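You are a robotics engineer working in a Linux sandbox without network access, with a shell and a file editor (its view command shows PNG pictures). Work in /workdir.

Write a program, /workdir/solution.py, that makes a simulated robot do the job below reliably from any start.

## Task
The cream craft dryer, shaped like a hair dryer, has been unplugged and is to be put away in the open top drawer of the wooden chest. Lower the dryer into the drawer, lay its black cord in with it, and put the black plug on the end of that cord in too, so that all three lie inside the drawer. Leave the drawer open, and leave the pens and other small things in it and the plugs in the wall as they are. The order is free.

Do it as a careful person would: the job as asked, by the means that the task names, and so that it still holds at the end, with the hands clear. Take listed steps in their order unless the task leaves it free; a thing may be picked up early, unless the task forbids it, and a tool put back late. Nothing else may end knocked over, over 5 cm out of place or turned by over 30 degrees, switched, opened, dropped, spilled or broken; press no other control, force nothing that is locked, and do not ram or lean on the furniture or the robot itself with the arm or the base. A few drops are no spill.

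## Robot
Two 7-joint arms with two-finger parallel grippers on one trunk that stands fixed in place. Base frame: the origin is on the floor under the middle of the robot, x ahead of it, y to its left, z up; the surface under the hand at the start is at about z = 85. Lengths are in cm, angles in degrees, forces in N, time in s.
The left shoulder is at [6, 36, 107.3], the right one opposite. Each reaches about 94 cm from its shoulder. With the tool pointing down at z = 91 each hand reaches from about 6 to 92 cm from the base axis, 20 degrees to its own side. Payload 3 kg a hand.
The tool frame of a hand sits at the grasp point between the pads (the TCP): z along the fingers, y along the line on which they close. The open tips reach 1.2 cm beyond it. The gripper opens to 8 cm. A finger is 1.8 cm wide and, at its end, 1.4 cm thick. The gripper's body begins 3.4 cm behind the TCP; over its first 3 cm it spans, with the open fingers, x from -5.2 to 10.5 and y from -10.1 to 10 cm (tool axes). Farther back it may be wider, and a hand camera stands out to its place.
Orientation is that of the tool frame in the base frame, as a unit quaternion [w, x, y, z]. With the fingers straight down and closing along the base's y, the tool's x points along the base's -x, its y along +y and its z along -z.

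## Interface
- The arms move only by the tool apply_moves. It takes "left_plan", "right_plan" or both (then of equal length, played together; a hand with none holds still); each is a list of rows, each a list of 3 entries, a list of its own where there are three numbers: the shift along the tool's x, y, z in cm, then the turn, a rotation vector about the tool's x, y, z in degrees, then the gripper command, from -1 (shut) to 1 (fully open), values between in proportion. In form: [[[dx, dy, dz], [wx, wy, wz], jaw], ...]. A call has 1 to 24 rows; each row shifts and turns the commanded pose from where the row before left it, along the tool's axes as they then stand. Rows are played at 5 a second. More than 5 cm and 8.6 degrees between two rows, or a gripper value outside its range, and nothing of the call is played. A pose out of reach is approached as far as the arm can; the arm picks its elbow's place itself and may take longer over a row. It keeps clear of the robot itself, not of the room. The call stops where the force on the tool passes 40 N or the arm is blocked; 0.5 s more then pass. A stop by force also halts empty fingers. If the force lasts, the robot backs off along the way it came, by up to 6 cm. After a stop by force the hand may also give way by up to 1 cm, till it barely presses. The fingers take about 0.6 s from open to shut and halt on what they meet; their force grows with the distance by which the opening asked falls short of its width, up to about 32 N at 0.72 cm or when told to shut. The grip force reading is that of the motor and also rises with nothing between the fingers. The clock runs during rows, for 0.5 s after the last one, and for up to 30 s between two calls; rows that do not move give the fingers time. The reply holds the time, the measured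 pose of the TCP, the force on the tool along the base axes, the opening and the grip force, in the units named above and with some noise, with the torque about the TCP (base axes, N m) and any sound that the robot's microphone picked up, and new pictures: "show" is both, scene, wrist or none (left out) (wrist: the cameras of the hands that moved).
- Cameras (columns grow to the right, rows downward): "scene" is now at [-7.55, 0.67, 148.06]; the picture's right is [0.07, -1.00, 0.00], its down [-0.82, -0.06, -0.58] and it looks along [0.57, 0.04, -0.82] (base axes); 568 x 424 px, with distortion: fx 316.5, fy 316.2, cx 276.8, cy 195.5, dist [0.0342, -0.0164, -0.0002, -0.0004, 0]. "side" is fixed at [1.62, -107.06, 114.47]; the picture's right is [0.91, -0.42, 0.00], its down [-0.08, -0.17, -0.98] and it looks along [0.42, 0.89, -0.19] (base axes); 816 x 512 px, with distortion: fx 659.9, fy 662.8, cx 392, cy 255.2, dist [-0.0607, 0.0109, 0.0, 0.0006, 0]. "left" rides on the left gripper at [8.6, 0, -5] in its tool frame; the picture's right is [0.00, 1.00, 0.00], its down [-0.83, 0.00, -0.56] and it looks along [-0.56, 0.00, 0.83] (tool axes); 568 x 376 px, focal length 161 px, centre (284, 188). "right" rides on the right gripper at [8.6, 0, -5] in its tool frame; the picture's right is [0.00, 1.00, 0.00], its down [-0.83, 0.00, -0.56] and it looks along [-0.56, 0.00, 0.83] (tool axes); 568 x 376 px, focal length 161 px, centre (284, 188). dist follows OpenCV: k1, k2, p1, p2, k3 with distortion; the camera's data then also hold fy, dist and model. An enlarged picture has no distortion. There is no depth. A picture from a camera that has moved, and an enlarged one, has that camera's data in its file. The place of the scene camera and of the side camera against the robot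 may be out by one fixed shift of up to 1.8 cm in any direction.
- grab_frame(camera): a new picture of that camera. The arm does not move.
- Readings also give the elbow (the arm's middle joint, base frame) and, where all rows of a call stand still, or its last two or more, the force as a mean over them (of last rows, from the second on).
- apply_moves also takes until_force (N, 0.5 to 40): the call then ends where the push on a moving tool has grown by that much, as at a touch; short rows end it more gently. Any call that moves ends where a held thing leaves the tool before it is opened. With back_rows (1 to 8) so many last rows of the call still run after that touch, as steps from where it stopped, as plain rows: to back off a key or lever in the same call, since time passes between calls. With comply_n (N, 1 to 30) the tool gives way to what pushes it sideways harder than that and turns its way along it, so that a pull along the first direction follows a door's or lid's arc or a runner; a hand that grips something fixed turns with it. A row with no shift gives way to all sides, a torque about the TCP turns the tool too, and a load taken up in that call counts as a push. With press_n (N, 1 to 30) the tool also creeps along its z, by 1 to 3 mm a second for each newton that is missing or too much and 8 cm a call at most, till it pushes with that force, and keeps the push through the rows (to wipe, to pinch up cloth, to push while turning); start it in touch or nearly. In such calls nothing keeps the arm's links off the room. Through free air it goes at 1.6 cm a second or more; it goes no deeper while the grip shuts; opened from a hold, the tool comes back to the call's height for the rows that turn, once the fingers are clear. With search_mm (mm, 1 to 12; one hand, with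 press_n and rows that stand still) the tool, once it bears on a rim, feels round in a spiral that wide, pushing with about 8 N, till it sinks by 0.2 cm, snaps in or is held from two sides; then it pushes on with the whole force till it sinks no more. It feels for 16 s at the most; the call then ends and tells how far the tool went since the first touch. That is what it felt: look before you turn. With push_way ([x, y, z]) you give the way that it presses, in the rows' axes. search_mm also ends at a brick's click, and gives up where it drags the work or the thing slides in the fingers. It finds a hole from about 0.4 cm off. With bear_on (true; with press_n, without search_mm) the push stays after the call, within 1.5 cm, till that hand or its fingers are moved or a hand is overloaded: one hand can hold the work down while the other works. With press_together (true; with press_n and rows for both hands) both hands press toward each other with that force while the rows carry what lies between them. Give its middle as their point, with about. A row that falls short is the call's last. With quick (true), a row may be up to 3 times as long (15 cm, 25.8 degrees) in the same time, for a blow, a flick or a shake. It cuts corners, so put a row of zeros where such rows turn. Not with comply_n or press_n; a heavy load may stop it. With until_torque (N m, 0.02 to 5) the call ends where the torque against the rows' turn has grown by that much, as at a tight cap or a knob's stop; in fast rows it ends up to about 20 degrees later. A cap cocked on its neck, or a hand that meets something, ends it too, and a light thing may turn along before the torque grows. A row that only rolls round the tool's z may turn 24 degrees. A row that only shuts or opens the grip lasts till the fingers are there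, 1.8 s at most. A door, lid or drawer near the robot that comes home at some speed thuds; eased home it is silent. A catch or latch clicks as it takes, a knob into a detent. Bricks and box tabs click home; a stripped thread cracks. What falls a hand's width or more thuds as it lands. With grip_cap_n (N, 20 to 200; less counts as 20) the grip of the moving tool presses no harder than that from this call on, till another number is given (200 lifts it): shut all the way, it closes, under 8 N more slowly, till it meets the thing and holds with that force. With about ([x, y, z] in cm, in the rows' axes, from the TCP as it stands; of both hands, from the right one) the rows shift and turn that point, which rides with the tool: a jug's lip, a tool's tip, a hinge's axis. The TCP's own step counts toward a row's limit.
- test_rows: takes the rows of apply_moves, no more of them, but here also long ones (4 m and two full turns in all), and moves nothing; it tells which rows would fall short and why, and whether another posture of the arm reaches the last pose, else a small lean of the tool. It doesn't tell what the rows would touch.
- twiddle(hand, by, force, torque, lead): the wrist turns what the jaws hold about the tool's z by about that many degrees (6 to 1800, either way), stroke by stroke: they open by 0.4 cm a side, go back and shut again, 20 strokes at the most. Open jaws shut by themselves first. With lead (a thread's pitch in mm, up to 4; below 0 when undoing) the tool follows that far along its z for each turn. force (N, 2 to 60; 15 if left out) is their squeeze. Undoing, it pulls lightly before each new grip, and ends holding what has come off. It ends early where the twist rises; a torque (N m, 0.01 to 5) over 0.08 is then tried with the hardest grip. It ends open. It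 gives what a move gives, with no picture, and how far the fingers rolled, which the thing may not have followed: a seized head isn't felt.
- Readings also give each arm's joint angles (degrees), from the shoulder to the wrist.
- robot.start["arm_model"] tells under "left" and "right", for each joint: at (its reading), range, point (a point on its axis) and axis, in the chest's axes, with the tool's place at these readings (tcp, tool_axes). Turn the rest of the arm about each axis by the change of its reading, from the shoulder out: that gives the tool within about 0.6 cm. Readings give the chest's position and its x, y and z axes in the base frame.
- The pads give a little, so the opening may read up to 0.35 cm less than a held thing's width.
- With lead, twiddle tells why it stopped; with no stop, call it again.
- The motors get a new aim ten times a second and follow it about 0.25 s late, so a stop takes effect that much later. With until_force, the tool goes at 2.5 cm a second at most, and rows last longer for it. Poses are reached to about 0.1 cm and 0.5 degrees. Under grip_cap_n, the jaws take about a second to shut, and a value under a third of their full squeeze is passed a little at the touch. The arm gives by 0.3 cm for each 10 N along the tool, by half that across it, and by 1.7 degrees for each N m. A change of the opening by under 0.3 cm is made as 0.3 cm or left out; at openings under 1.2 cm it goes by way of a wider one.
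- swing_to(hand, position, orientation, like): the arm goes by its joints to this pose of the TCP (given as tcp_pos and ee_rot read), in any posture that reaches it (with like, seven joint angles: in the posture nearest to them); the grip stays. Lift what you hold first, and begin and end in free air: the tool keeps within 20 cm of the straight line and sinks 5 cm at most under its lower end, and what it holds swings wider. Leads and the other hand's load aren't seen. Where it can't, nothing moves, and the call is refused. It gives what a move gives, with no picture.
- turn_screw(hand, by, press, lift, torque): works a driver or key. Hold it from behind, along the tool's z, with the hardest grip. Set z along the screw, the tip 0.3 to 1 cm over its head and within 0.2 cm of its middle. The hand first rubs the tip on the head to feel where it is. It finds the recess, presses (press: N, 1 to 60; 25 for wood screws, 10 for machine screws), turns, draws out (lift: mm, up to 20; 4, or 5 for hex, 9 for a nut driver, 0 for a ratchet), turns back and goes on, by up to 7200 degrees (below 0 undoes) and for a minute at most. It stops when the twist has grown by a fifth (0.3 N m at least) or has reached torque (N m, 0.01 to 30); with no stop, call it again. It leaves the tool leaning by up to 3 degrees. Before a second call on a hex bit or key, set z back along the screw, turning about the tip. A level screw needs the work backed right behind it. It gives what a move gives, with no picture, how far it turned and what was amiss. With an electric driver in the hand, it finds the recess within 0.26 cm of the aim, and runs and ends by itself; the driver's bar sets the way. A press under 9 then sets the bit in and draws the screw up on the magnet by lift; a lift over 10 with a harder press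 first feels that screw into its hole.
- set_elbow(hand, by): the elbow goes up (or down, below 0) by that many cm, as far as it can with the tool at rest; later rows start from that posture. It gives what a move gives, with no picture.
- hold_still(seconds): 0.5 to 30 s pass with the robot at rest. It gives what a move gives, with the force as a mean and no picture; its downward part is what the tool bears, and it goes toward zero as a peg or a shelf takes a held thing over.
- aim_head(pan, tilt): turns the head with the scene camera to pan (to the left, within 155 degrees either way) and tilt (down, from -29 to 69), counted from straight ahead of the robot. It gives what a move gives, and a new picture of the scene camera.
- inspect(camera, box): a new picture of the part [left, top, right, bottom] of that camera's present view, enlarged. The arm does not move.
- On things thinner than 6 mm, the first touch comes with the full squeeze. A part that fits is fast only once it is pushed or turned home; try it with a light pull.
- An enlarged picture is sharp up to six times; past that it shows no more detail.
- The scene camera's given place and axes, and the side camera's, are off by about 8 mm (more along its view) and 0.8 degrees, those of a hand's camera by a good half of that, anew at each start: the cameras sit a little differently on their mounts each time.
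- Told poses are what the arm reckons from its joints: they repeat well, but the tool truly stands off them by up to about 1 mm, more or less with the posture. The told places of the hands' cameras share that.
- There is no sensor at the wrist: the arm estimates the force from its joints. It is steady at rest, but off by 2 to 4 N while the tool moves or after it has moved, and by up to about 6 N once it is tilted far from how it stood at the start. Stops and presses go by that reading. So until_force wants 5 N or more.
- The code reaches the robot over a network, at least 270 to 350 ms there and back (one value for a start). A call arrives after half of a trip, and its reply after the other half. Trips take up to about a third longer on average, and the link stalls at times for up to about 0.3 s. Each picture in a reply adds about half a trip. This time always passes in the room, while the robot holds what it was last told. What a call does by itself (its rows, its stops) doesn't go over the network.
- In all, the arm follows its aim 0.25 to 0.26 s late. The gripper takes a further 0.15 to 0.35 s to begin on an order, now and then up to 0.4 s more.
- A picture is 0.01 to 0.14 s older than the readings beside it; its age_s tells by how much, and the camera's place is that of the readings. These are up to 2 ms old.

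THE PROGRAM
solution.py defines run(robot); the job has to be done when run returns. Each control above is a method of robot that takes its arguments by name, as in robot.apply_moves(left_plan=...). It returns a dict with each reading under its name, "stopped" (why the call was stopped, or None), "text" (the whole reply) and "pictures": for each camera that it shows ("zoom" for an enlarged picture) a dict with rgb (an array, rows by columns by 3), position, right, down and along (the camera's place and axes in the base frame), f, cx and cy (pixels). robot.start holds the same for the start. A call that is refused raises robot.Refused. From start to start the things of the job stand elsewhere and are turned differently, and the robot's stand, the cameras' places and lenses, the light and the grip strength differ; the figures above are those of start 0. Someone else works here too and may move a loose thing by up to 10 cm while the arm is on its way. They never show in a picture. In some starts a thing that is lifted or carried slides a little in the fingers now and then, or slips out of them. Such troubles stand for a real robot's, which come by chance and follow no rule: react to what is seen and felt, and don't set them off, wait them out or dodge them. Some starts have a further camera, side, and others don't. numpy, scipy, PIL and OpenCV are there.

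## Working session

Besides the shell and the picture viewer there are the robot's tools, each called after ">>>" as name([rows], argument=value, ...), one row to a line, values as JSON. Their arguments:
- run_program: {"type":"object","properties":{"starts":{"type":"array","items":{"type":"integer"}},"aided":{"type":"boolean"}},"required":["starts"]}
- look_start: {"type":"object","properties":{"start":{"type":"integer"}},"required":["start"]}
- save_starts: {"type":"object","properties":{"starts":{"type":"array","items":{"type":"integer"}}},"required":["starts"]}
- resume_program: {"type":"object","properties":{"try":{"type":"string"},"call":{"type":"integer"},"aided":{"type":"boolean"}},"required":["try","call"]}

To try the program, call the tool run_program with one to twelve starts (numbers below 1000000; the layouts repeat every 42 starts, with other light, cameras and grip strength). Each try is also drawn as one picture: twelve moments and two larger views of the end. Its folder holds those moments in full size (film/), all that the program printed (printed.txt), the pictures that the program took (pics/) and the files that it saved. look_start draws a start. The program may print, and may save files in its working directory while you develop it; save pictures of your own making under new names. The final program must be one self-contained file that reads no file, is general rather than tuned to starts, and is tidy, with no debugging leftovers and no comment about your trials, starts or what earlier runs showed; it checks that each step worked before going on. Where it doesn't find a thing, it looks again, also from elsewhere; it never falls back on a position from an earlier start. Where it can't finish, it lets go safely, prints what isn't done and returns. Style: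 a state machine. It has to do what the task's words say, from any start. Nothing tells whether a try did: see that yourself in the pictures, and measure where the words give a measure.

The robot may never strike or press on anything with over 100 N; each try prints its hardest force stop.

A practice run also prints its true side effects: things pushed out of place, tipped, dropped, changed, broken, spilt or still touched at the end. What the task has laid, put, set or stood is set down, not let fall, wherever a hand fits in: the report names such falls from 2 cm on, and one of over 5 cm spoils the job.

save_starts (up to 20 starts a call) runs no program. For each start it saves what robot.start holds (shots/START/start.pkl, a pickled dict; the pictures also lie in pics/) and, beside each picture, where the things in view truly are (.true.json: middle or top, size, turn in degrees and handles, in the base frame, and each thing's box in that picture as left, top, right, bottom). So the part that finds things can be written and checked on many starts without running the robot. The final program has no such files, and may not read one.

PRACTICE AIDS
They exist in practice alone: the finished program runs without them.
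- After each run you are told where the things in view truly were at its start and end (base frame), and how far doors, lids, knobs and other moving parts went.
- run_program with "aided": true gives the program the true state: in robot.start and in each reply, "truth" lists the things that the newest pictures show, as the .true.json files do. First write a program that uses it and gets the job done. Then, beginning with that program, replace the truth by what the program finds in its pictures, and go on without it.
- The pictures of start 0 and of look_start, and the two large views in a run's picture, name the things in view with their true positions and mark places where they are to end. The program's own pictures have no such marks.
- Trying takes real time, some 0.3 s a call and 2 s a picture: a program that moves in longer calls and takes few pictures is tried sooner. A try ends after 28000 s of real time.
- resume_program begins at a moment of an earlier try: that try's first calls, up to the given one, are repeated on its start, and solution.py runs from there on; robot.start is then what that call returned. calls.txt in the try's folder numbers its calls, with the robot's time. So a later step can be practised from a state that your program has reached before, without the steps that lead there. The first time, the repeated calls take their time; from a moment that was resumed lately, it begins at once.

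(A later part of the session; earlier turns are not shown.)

>>> run_program(starts=[254,257,259,278,280,282,284,285,287,288,290,291], aided=false)

```text
start 254: the program ran to its end; ended at 138 s after 59 calls; force stops 0; side effects: none; picture: runs/049_start254/film.png
truly, at the start (base frame, cm): craft dryer middle [82.5, -15.1, 90.9], turned 0.0 degrees; top craft chest drawer inside top [54.2, 10.0, 63.6], turned -90.0 degrees; craft dryer cord middle [73.1, 2.5, 87.1]; craft dryer plug middle [78.8, 23.9, 86.9], turned 99.0 degrees; light box power button middle [68.8, -24.5, 87.2], slid to -0.0 (shut 0.0, open 0.2); dryer switch middle [78.8, -17.8, 91.5], slid to 0.0 (shut 0.0, open 1.4); rubber stamp middle [70.0, 50.0, 88.9], turned 0.0 degrees; desk lamp middle [85.9, 40.0, 107.8], turned -90.0 degrees; light box middle [82.8, -8.0, 86.1], turned -90.0 degrees; desk lamp switch middle [93.1, 35.3, 87.2], slid to -0.0 (shut 0.0, open 0.2); desk fan vanes middle [86.1, -59.0, 111.5], turned to 0.0 degrees (shut 0.0, open 180.0); desk fan speed dial middle [83.3, -59.0, 89.7], turned to 0.0 degrees (shut 0.0, open 120.0); desk fan middle [90.3, -59.0, 104.9], turned -90.0 degrees
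truly, at the end (base frame, cm): craft dryer middle [54.3, -12.7, 67.2], turned 0.0 degrees; top craft chest drawer inside top [54.2, 10.0, 63.6], turned -90.0 degrees; craft dryer cord middle [48.5, 7.3, 64.3]; craft dryer plug middle [54.1, 32.0, 65.5], turned 117.0 degrees
truly, parts that move: light box power button slides from 0 (shut) to 2 (open) mm: -0 at the start, -0 to -0 on the way, -0 at the end; dryer switch slides from 0 (shut) to 14 (open) mm: 0 at the start, 0 to 0 on the way, 0 at the end; desk lamp switch slides from 0 (shut) to 2 (open) mm: -0 at the start, -0 to -0 on the way, -0 at the end; desk fan vanes turns from 0 (shut) to 180 (open) degrees: 0 at the start, 0 to 0 on the way, 0 at the end; desk fan speed dial turns from 0 (shut) to 120 (open) degrees: 0 at the start, 0 to 0 on the way, 0 at the end; top craft chest drawer slides from 0 (shut) to 393 (open) mm: 300 at the start, 300 to 300 on the way, 300 at the end; middle craft chest drawer slides from 0 (shut) to 393 (open) mm: 0 at the start, 0 to 0 on the way, 0 at the end
Done: the dryer, its cord and its plug lie inside the drawer.

start 257: the program ran to its end; ended at 143 s after 62 calls; force stops 0; side effects: none; picture: runs/049_start257/film.png
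truly, at the start (base frame, cm): craft dryer middle [77.5, -10.1, 90.9], turned 0.0 degrees; top craft chest drawer inside top [49.2, 15.0, 63.6], turned -90.0 degrees; craft dryer cord middle [58.3, 4.6, 85.1]; craft dryer plug middle [59.8, 24.8, 87.1], turned 165.0 degrees; rubber stamp middle [65.0, 55.0, 88.9], turned 0.0 degrees; desk fan speed dial middle [78.3, -54.0, 89.7], turned to 0.0 degrees (shut 0.0, open 120.0); top craft chest drawer middle [42.5, 15.0, 68.1], slid to 30.0 (shut 0.0, open 39.3); desk fan vanes middle [81.1, -54.0, 111.5], turned to 0.0 degrees (shut 0.0, open 180.0); desk lamp middle [80.9, 45.0, 107.8], turned -90.0 degrees; pencil middle [40.5, 36.2, 63.9], turned -121.0 degrees
truly, at the end (base frame, cm): craft dryer middle [49.3, -7.7, 67.2], turned 0.0 degrees; top craft chest drawer inside top [49.2, 15.0, 63.6], turned -90.0 degrees; craft dryer cord middle [39.4, 11.6, 64.3]; craft dryer plug middle [49.1, 40.0, 65.7], turned -156.0 degrees; rubber stamp middle [65.0, 55.0, 88.9], turned 0.0 degrees; pencil middle [39.9, 38.1, 63.9], turned -128.0 degrees
truly, parts that move: desk fan speed dial turns from 0 (shut) to 120 (open) degrees: 0 at the start, 0 to 0 on the way, 0 at the end; top craft chest drawer slides from 0 (shut) to 393 (open) mm: 300 at the start, 300 to 300 on the way, 300 at the end; desk fan vanes turns from 0 (shut) to 180 (open) degrees: 0 at the start, 0 to 0 on the way, 0 at the end; light box power button slides from 0 (shut) to 2 (open) mm: -0 at the start, -0 to -0 on the way, -0 at the end; dryer switch slides from 0 (shut) to 14 (open) mm: 0 at the start, 0 to 0 on the way, 0 at the end; desk lamp switch slides from 0 (shut) to 2 (open) mm: -0 at the start, -0 to -0 on the way, -0 at the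 end; middle craft chest drawer slides from 0 (shut) to 393 (open) mm: 0 at the start, 0 to 0 on the way, 0 at the end
Done: the dryer, its cord and its plug lie inside the drawer.

start 259: the program ran to its end; ended at 146 s after 64 calls; force stops 0; side effects: none; picture: runs/049_start259/film.png
truly, at the start (base frame, cm): craft dryer middle [77.5, -10.1, 90.9], turned 0.0 degrees; top craft chest drawer inside top [49.2, 15.0, 63.6], turned -90.0 degrees; craft dryer cord middle [57.1, 6.8, 84.2]; craft dryer plug middle [56.8, 37.1, 86.6], turned -114.0 degrees; rubber stamp middle [65.0, 55.0, 88.9], turned 0.0 degrees; top craft chest drawer middle [42.5, 15.0, 68.1], slid to 30.0 (shut 0.0, open 39.3); desk fan speed dial middle [78.3, -54.0, 89.7], turned to 0.0 degrees (shut 0.0, open 120.0); pencil middle [40.5, 36.2, 63.9], turned -121.0 degrees; desk fan vanes middle [81.1, -54.0, 111.5], turned to 0.0 degrees (shut 0.0, open 180.0); desk lamp middle [80.9, 45.0, 107.8], turned -90.0 degrees; art brush middle [61.3, 23.5, 64.0], turned -89.0 degrees
truly, at the end (base frame, cm): craft dryer middle [49.4, -8.0, 67.2], turned 1.0 degrees; top craft chest drawer inside top [49.2, 15.0, 63.6], turned -90.0 degrees; craft dryer cord middle [37.7, 10.8, 64.8]; craft dryer plug middle [49.7, 38.0, 65.7], turned -128.0 degrees; rubber stamp middle [65.0, 55.0, 88.9], turned 0.0 degrees
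truly, parts that move: top craft chest drawer slides from 0 (shut) to 393 (open) mm: 300 at the start, 300 to 300 on the way, 300 at the end; desk fan speed dial turns from 0 (shut) to 120 (open) degrees: 0 at the start, 0 to 0 on the way, 0 at the end; desk fan vanes turns from 0 (shut) to 180 (open) degrees: 0 at the start, 0 to 0 on the way, 0 at the end; light box power button slides from 0 (shut) to 2 (open) mm: -0 at the start, -0 to -0 on the way, -0 at the end; dryer switch slides from 0 (shut) to 14 (open) mm: 0 at the start, 0 to 0 on the way, 0 at the end; desk lamp switch slides from 0 (shut) to 2 (open) mm: -0 at the start, -0 to -0 on the way, -0 at the end; middle craft chest drawer slides from 0 (shut) to 393 (open) mm: 0 at the start, 0 to 0 on the way, 0 at the end
Done: the dryer, its cord and its plug lie inside the drawer.

start 278: the program ran to its end; ended at 149 s after 64 calls; force stops 0; side effects: none; picture: runs/049_start278/film.png
truly, at the start (base frame, cm): craft dryer middle [77.5, -15.1, 90.9], turned 0.0 degrees; top craft chest drawer inside top [49.2, 10.0, 63.6], turned -90.0 degrees; craft dryer cord middle [73.2, 4.2, 87.1]; craft dryer plug middle [83.5, 25.8, 86.9], turned 158.0 degrees; rubber stamp middle [65.0, 50.0, 88.9], turned 0.0 degrees; desk lamp middle [80.9, 40.0, 107.8], turned -90.0 degrees; top craft chest drawer middle [42.5, 10.0, 68.1], slid to 30.0 (shut 0.0, open 39.3); art brush middle [61.3, 18.5, 64.0], turned -89.0 degrees; pencil middle [40.5, 31.2, 63.9], turned -121.0 degrees; desk fan vanes middle [81.1, -59.0, 111.5], turned to 0.0 degrees (shut 0.0, open 180.0); desk fan speed dial middle [78.3, -59.0, 89.7], turned to 0.0 degrees (shut 0.0, open 120.0); eraser middle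 [60.8, 42.0, 64.1], turned -61.0 degrees; marker pen middle [50.4, 4.4, 64.5], turned -88.0 degrees
truly, at the end (base frame, cm): craft dryer middle [49.6, -12.6, 67.1], turned 0.0 degrees; top craft chest drawer inside top [49.2, 10.0, 63.6], turned -90.0 degrees; craft dryer cord middle [43.3, 5.7, 64.4]; craft dryer plug middle [49.2, 33.5, 65.5], turned -137.0 degrees; rubber stamp middle [65.0, 50.0, 88.9], turned 0.0 degrees
truly, parts that move: top craft chest drawer slides from 0 (shut) to 393 (open) mm: 300 at the start, 300 to 300 on the way, 300 at the end; desk fan vanes turns from 0 (shut) to 180 (open) degrees: 0 at the start, 0 to 0 on the way, 0 at the end; desk fan speed dial turns from 0 (shut) to 120 (open) degrees: 0 at the start, 0 to 0 on the way, 0 at the end; light box power button slides from 0 (shut) to 2 (open) mm: -0 at the start, -0 to -0 on the way, -0 at the end; dryer switch slides from 0 (shut) to 14 (open) mm: 0 at the start, 0 to 0 on the way, -0 at the end; desk lamp switch slides from 0 (shut) to 2 (open) mm: -0 at the start, -0 to -0 on the way, -0 at the end; middle craft chest drawer slides from 0 (shut) to 393 (open) mm: 0 at the start, 0 to 0 on the way, 0 at the end
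Done: the dryer, its cord and its plug lie inside the drawer.

start 280: the program ran to its end; ended at 146 s after 60 calls; force stops 0; side effects: none; picture: runs/049_start280/film.png
truly, at the start (base frame, cm): craft dryer middle [77.5, -10.1, 90.9], turned 0.0 degrees; top craft chest drawer inside top [49.2, 15.0, 63.6], turned -90.0 degrees; craft dryer cord middle [60.9, 6.8, 86.7]; craft dryer plug middle [66.9, 32.5, 87.1], turned -147.0 degrees; dryer switch middle [73.8, -12.8, 91.5], slid to 0.0 (shut 0.0, open 1.4); light box power button middle [63.8, -19.5, 87.2], slid to -0.0 (shut 0.0, open 0.2); rubber stamp middle [65.0, 55.0, 88.9], turned 0.0 degrees; light box middle [77.8, -3.0, 86.1], turned -90.0 degrees; desk lamp middle [80.9, 45.0, 107.8], turned -90.0 degrees; top craft chest drawer middle [42.5, 15.0, 68.1], slid to 30.0 (shut 0.0, open 39.3)
truly, at the end (base frame, cm): craft dryer middle [49.4, -7.3, 67.2], turned 0.0 degrees; top craft chest drawer inside top [49.2, 15.0, 63.6], turned -90.0 degrees; craft dryer cord middle [37.9, 10.3, 64.3]; craft dryer plug middle [49.2, 39.1, 65.6], turned -129.0 degrees; rubber stamp middle [65.0, 55.0, 88.9], turned 0.0 degrees
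truly, parts that move: dryer switch slides from 0 (shut) to 14 (open) mm: 0 at the start, 0 to 0 on the way, 0 at the end; light box power button slides from 0 (shut) to 2 (open) mm: -0 at the start, -0 to -0 on the way, -0 at the end; top craft chest drawer slides from 0 (shut) to 393 (open) mm: 300 at the start, 300 to 300 on the way, 300 at the end; desk lamp switch slides from 0 (shut) to 2 (open) mm: -0 at the start, -0 to -0 on the way, -0 at the end
Done: the dryer, its cord and its plug lie inside the drawer.

start 282: the program ran to its end; ended at 152 s after 66 calls; force stops 0; side effects: none; picture: runs/049_start282/film.png
truly, at the start (base frame, cm): craft dryer middle [77.5, -15.1, 90.9], turned 0.0 degrees; top craft chest drawer inside top [49.2, 10.0, 63.6], turned -90.0 degrees; craft dryer cord middle [57.5, -1.0, 85.1]; craft dryer plug middle [57.2, 29.4, 87.2], turned -149.0 degrees; light box power button middle [63.8, -24.5, 87.2], slid to -0.0 (shut 0.0, open 0.2); dryer switch middle [73.8, -17.8, 91.5], slid to 0.0 (shut 0.0, open 1.4); light box middle [77.8, -8.0, 86.1], turned -90.0 degrees; rubber stamp middle [65.0, 50.0, 88.9], turned 0.0 degrees; desk lamp middle [80.9, 40.0, 107.8], turned -90.0 degrees; desk lamp switch middle [88.1, 35.3, 87.2], slid to -0.0 (shut 0.0, open 0.2)
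truly, at the end (base frame, cm): craft dryer middle [48.7, -12.6, 67.2], turned 1.0 degrees; top craft chest drawer inside top [49.2, 10.0, 63.6], turned -90.0 degrees; craft dryer cord middle [41.4, 4.7, 64.3]; craft dryer plug middle [49.8, 35.6, 65.8], turned -121.0 degrees; rubber stamp middle [65.0, 50.0, 88.9], turned 0.0 degrees
truly, parts that move: light box power button slides from 0 (shut) to 2 (open) mm: -0 at the start, -0 to -0 on the way, -0 at the end; dryer switch slides from 0 (shut) to 14 (open) mm: 0 at the start, 0 to 0 on the way, 0 at the end; desk lamp switch slides from 0 (shut) to 2 (open) mm: -0 at the start, -0 to -0 on the way, -0 at the end; top craft chest drawer slides from 0 (shut) to 393 (open) mm: 300 at the start, 300 to 300 on the way, 300 at the end; middle craft chest drawer slides from 0 (shut) to 393 (open) mm: 0 at the start, 0 to 0 on the way, 0 at the end
Done: the dryer, its cord and its plug lie inside the drawer.

start 284: the program ran to its end; ended at 212 s after 97 calls; force stops 0; side effects: none; picture: runs/049_start284/film.png
truly, at the start (base frame, cm): craft dryer middle [77.5, -10.1, 90.9], turned 0.0 degrees; top craft chest drawer inside top [49.2, 15.0, 63.6], turned -90.0 degrees; craft dryer cord middle [58.5, 1.9, 84.9]; craft dryer plug middle [62.7, 22.0, 87.1], turned 61.0 degrees; light box power button middle [63.8, -19.5, 87.2], slid to -0.0 (shut 0.0, open 0.2); dryer switch middle [73.8, -12.8, 91.5], slid to 0.0 (shut 0.0, open 1.4); rubber stamp middle [65.0, 55.0, 88.9], turned 0.0 degrees; desk lamp middle [80.9, 45.0, 107.8], turned -90.0 degrees; light box middle [77.8, -3.0, 86.1], turned -90.0 degrees; desk fan vanes middle [81.1, -54.0, 111.5], turned to 0.0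 degrees (shut 0.0, open 180.0); desk lamp switch middle [88.1, 40.3, 87.2], slid to -0.0 (shut 0.0, open 0.2); desk fan speed dial middle [78.3, -54.0, 89.7], turned to 0.0 degrees (shut 0.0, open 120.0); desk fan middle [85.3, -54.0, 104.9], turned -90.0 degrees; light box plug middle [103.8, -19.0, 100.0], turned -90.0 degrees
truly, at the end (base frame, cm): craft dryer middle [48.6, -7.5, 67.2], turned 0.0 degrees; top craft chest drawer inside top [49.2, 15.0, 63.6], turned -90.0 degrees; craft dryer cord middle [40.0, 10.7, 64.9]; craft dryer plug middle [50.2, 38.3, 65.4], turned 76.0 degrees; rubber stamp middle [65.0, 55.0, 88.9], turned 0.0 degrees
truly, parts that move: light box power button slides from 0 (shut) to 2 (open) mm: -0 at the start, -0 to -0 on the way, -0 at the end; dryer switch slides from 0 (shut) to 14 (open) mm: 0 at the start, 0 to 0 on the way, 0 at the end; desk fan vanes turns from 0 (shut) to 180 (open) degrees: 0 at the start, 0 to 0 on the way, 0 at the end; desk lamp switch slides from 0 (shut) to 2 (open) mm: -0 at the start, -0 to -0 on the way, -0 at the end; desk fan speed dial turns from 0 (shut) to 120 (open) degrees: 0 at the start, 0 to 0 on the way, 0 at the end; top craft chest drawer slides from 0 (shut) to 393 (open) mm: 300 at the start, 300 to 300 on the way, 300 at the end; middle craft chest drawer slides from 0 (shut) to 393 (open) mm: 0 at the start, 0 to 0 on the way, 0 at the end
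Done: the dryer, its cord and its plug lie inside the drawer.

start 285: the program ran to its end; ended at 139 s after 64 calls; force stops 0; side effects: none; picture: runs/049_start285/film.png
truly, at the start (base frame, cm): craft dryer middle [77.5, -15.1, 90.9], turned 0.0 degrees; top craft chest drawer inside top [49.2, 10.0, 63.6], turned -90.0 degrees; craft dryer cord middle [57.7, -18.4, 84.6]; craft dryer plug middle [57.8, 0.6, 87.1], turned 26.0 degrees; dryer switch middle [73.8, -17.8, 91.5], slid to 0.0 (shut 0.0, open 1.4); light box power button middle [63.8, -24.5, 87.2], slid to -0.0 (shut 0.0, open 0.2); rubber stamp middle [65.0, 50.0, 88.9], turned 0.0 degrees; desk lamp middle [80.9, 40.0, 107.8], turned -90.0 degrees; light box middle [77.8, -8.0, 86.1], turned -90.0 degrees; desk lamp switch middle [88.1, 35.3, 87.2], slid to -0.0 (shut 0.0, open 0.2); art brush middle [61.3, 18.5, 64.0], turned -89.0 degrees; eraser middle [60.8, 42.0, 64.1], turned -61.0 degrees; top craft chest drawer middle [42.5, 10.0, 68.1], slid to 30.0 (shut 0.0, open 39.3); light box plug middle [103.8, -24.0, 100.0], turned -90.0 degrees; desk lamp cord middle [98.8, 20.9, 87.7]
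truly, at the end (base frame, cm): craft dryer middle [50.2, -12.7, 67.1], turned -3.0 degrees; top craft chest drawer inside top [49.2, 10.0, 63.6], turned -90.0 degrees; craft dryer cord middle [48.1, 5.1, 64.4]; craft dryer plug middle [50.4, 33.9, 65.8], turned 47.0 degrees; rubber stamp middle [65.0, 50.0, 88.9], turned 0.0 degrees
truly, parts that move: dryer switch slides from 0 (shut) to 14 (open) mm: 0 at the start, 0 to 0 on the way, 0 at the end; light box power button slides from 0 (shut) to 2 (open) mm: -0 at the start, -0 to -0 on the way, -0 at the end; desk lamp switch slides from 0 (shut) to 2 (open) mm: -0 at the start, -0 to -0 on the way, -0 at the end; top craft chest drawer slides from 0 (shut) to 393 (open) mm: 300 at the start, 300 to 300 on the way, 300 at the end; middle craft chest drawer slides from 0 (shut) to 393 (open) mm: 0 at the start, 0 to 0 on the way, 0 at the end
Done: the dryer, its cord and its plug lie inside the drawer.

start 287: the program ran to its end; ended at 153 s after 62 calls; force stops 0; side effects: none; picture: runs/049_start287/film.png
truly, at the start (base frame, cm): craft dryer middle [77.5, -15.1, 90.9], turned 0.0 degrees; top craft chest drawer inside top [49.2, 10.0, 63.6], turned -90.0 degrees; craft dryer cord middle [66.9, 4.1, 87.0]; craft dryer plug middle [73.8, 28.3, 86.9], turned 168.0 degrees; dryer switch middle [73.8, -17.8, 91.5], slid to 0.0 (shut 0.0, open 1.4); light box power button middle [63.8, -24.5, 87.2], slid to -0.0 (shut 0.0, open 0.2); rubber stamp middle [65.0, 50.0, 88.9], turned 0.0 degrees; desk lamp middle [80.9, 40.0, 107.8], turned -90.0 degrees; light box middle [77.8, -8.0, 86.1], turned -90.0 degrees; desk fan vanes middle [81.1, -59.0, 111.5], turned to 0.0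 degrees (shut 0.0, open 180.0); desk lamp switch middle [88.1, 35.3, 87.2], slid to -0.0 (shut 0.0, open 0.2); light box plug middle [103.8, -24.0, 100.0], turned -90.0 degrees; desk fan speed dial middle [78.3, -59.0, 89.7], turned to 0.0 degrees (shut 0.0, open 120.0); desk fan middle [85.3, -59.0, 104.9], turned -90.0 degrees; light box cord middle [100.0, -19.0, 87.8]
truly, at the end (base frame, cm): craft dryer middle [48.6, -12.4, 67.2], turned 1.0 degrees; top craft chest drawer inside top [49.2, 10.0, 63.6], turned -90.0 degrees; craft dryer cord middle [39.3, 6.9, 64.5]; craft dryer plug middle [48.4, 35.0, 65.6], turned -150.0 degrees; rubber stamp middle [65.0, 50.0, 88.9], turned 0.0 degrees
truly, parts that move: dryer switch slides from 0 (shut) to 14 (open) mm: 0 at the start, 0 to 0 on the way, 0 at the end; light box power button slides from 0 (shut) to 2 (open) mm: -0 at the start, -0 to -0 on the way, -0 at the end; desk fan vanes turns from 0 (shut) to 180 (open) degrees: 0 at the start, 0 to 0 on the way, 0 at the end; desk lamp switch slides from 0 (shut) to 2 (open) mm: -0 at the start, -0 to -0 on the way, -0 at the end; desk fan speed dial turns from 0 (shut) to 120 (open) degrees: 0 at the start, 0 to 0 on the way, 0 at the end; top craft chest drawer slides from 0 (shut) to 393 (open) mm: 300 at the start, 300 to 300 on the way, 300 at the end; middle craft chest drawer slides from 0 (shut) to 393 (open) mm: 0 at the start, 0 to 0 on the way, 0 at the end
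Done: the dryer, its cord and its plug lie inside the drawer.

start 288: the program ran to its end; ended at 255 s after 142 calls; force stops 0; side effects: none; picture: runs/049_start288/film.png
truly, at the start (base frame, cm): craft dryer middle [82.5, -5.1, 90.9], turned 0.0 degrees; top craft chest drawer inside top [54.2, 20.0, 63.6], turned -90.0 degrees; craft dryer cord middle [79.2, 14.4, 87.2]; craft dryer plug middle [89.5, 36.4, 87.0], turned 146.0 degrees; light box power button middle [68.8, -14.5, 87.2], slid to -0.0 (shut 0.0, open 0.2); dryer switch middle [78.8, -7.8, 91.5], slid to 0.0 (shut 0.0, open 1.4); rubber stamp middle [70.0, 60.0, 88.9], turned 0.0 degrees; light box middle [82.8, 2.0, 86.1], turned -90.0 degrees; top craft chest drawer middle [47.5, 20.0, 68.1], slid to 30.0 (shut 0.0, open 39.3); eraser middle [56.9, -7.1, 64.1], turned -91.0 degrees; desk lamp middle [85.9, 50.0, 107.8], turned -90.0 degrees
truly, at the end (base frame, cm): craft dryer middle [82.5, -5.1, 90.9], turned 0.0 degrees; top craft chest drawer inside top [54.2, 20.0, 63.6], turned -90.0 degrees; craft dryer cord middle [79.2, 14.4, 87.2]; craft dryer plug middle [89.5, 36.4, 87.0], turned 146.0 degrees
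truly, parts that move: light box power button slides from 0 (shut) to 2 (open) mm: -0 at the start, -0 to -0 on the way, -0 at the end; dryer switch slides from 0 (shut) to 14 (open) mm: 0 at the start, 0 to 0 on the way, 0 at the end; top craft chest drawer slides from 0 (shut) to 393 (open) mm: 300 at the start, 300 to 300 on the way, 300 at the end; desk lamp switch slides from 0 (shut) to 2 (open) mm: -0 at the start, -0 to -0 on the way, -0 at the end
Not done. Not seen inside the drawer: cord, dryer, plug

start 290: the program ran to its end; ended at 168 s after 70 calls; force stops 0; side effects: none; picture: runs/049_start290/film.png
truly, at the start (base frame, cm): craft dryer middle [77.5, -5.1, 90.9], turned 0.0 degrees; top craft chest drawer inside top [49.2, 20.0, 63.6], turned -90.0 degrees; craft dryer cord middle [68.6, 2.9, 88.9]; craft dryer plug middle [83.6, 30.3, 87.1], turned -20.0 degrees; light box power button middle [63.8, -14.5, 87.2], slid to -0.0 (shut 0.0, open 0.2); dryer switch middle [73.8, -7.8, 91.5], slid to 0.0 (shut 0.0, open 1.4); light box middle [77.8, 2.0, 86.1], turned -90.0 degrees; eraser middle [51.9, -7.1, 64.1], turned -91.0 degrees; top craft chest drawer middle [42.5, 20.0, 68.1], slid to 30.0 (shut 0.0, open 39.3)
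truly, at the end (base frame, cm): craft dryer middle [49.7, -3.3, 67.0], turned 0.0 degrees; top craft chest drawer inside top [49.2, 20.0, 63.6], turned -90.0 degrees; craft dryer cord middle [47.4, 11.0, 65.7]; craft dryer plug middle [47.6, 43.8, 65.7], turned 37.0 degrees; rubber stamp middle [65.0, 60.0, 88.9], turned 0.0 degrees; pencil middle [40.5, 41.2, 63.9], turned -121.0 degrees
truly, parts that move: light box power button slides from 0 (shut) to 2 (open) mm: -0 at the start, -0 to -0 on the way, -0 at the end; dryer switch slides from 0 (shut) to 14 (open) mm: 0 at the start, 0 to 0 on the way, -0 at the end; top craft chest drawer slides from 0 (shut) to 393 (open) mm: 300 at the start, 300 to 300 on the way, 300 at the end; desk lamp switch slides from 0 (shut) to 2 (open) mm: -0 at the start, -0 to -0 on the way, -0 at the end
Done: the dryer, its cord and its plug lie inside the drawer.

start 291: the program ran to its end; ended at 140 s after 59 calls; force stops 0; side effects: none; picture: runs/049_start291/film.png
truly, at the start (base frame, cm): craft dryer middle [77.5, -10.1, 90.9], turned 0.0 degrees; top craft chest drawer inside top [49.2, 15.0, 63.6], turned -90.0 degrees; craft dryer cord middle [69.5, 8.4, 87.1]; craft dryer plug middle [79.3, 27.9, 86.9], turned 146.0 degrees; light box power button middle [63.8, -19.5, 87.2], slid to -0.0 (shut 0.0, open 0.2); dryer switch middle [73.8, -12.8, 91.5], slid to 0.0 (shut 0.0, open 1.4); desk lamp middle [80.9, 45.0, 107.8], turned -90.0 degrees; rubber stamp middle [65.0, 55.0, 88.9], turned 0.0 degrees; light box middle [77.8, -3.0, 86.1], turned -90.0 degrees; desk fan vanes middle [81.1, -54.0, 111.5], turned to 0.0 degrees (shut 0.0, open 180.0)
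truly, at the end (base frame, cm): craft dryer middle [49.3, -7.0, 67.2], turned -1.0 degrees; top craft chest drawer inside top [49.2, 15.0, 63.6], turned -90.0 degrees; craft dryer cord middle [43.3, 13.7, 64.3]; craft dryer plug middle [50.8, 38.2, 65.5], turned 149.0 degrees; rubber stamp middle [65.0, 55.0, 88.9], turned 0.0 degrees
truly, parts that move: light box power button slides from 0 (shut) to 2 (open) mm: -0 at the start, -0 to -0 on the way, -0 at the end; dryer switch slides from 0 (shut) to 14 (open) mm: 0 at the start, 0 to 0 on the way, 0 at the end; desk fan vanes turns from 0 (shut) to 180 (open) degrees: 0 at the start, 0 to 0 on the way, 0 at the end; top craft chest drawer slides from 0 (shut) to 393 (open) mm: 300 at the start, 300 to 300 on the way, 300 at the end; desk lamp switch slides from 0 (shut) to 2 (open) mm: -0 at the start, -0 to -0 on the way, -0 at the end; middle craft chest drawer slides from 0 (shut) to 393 (open) mm: 0 at the start, 0 to 0 on the way, 0 at the end
Done: the dryer, its cord and its plug lie inside the drawer.
```

```bash
cd /workdir; d=runs/049_start288; awk '{printf "%s:%s ",$1,substr($4,1,5)}' $d/calls.txt | cut -c1-700; echo; ls $d/pics/*.png | sed 's#.*/##;s/.png//' | tr '\n' ' ' | cut -c1-600; python3 - <<'E'
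from PIL import Image, ImageDraw
import glob
d='/workdir/runs/049_start288/'
p=[x for x in sorted(glob.glob(d+'pics/*.png')) if int(x.split('/')[-1][:3])>12][:20]
out=Image.new('RGB',(1400,800))
for i,x in enumerate(p):
    im=Image.open(x).convert('RGB'); im.thumbnail((280,200)); ImageDraw.Draw(im).text((2,2),x.split('/')[-1][:-4],fill=(255,255,0))
    out.paste(im,(i%5*280,i//5*200))
out.save('dev/t288.png')
E
```

```text
1:apply 2:aim_h 3:apply 4:grab_ 5:grab_ 6:apply 7:grab_ 8:grab_ 9:apply 10:grab_ 11:grab_ 12:apply 13:inspe 14:apply 15:grab_ 16:inspe 17:apply 18:apply 19:apply 20:apply 21:grab_ 22:inspe 23:inspe 24:apply 25:grab_ 26:inspe 27:apply 28:grab_ 29:apply 30:apply 31:apply 32:apply 33:grab_ 34:inspe 35:inspe 36:apply 37:grab_ 38:inspe 39:apply 40:grab_ 41:inspe 42:apply 43:apply 44:apply 45:apply 46:grab_ 47:inspe 48:apply 49:grab_ 50:inspe 51:apply 52:grab_ 53:inspe 54:apply 55:apply 56:apply 57:apply 58:grab_ 59:inspe 60:inspe 61:apply 62:grab_ 63:inspe 64:apply 65:grab_ 66:inspe 67:apply 68:apply 69:apply 70:apply 71:grab_ 72:inspe 73:inspe 74:apply 75:grab_ 76:inspe 77:apply 78:grab_ 79:appl

000_left 000_right 000_scene 000_side 002_scene 004_left 005_right 008_left 009_right 011_left 012_right 015_zoom 018_left 019_zoom 026_left 027_zoom 028_zoom 031_scene 032_zoom 035_left 041_left 042_zoom 043_zoom 046_scene 047_zoom 050_left 051_zoom 058_left 059_zoom 061_scene 062_zoom 065_left 066_zoom 072_left 073_zoom 074_zoom 077_scene 078_zoom 081_left 082_zoom 088_left 089_zoom 090_zoom 093_scene 094_zoom 096_left 104_left 105_zoom 106_zoom 108_scene 109_zoom 111_left 112_zoom 118_left 119_zoom 120_zoom 123_scene 124_zoom 126_left 127_zoom 133_left 134_zoom 135_zoom 138_scene 139_zoom 1
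```

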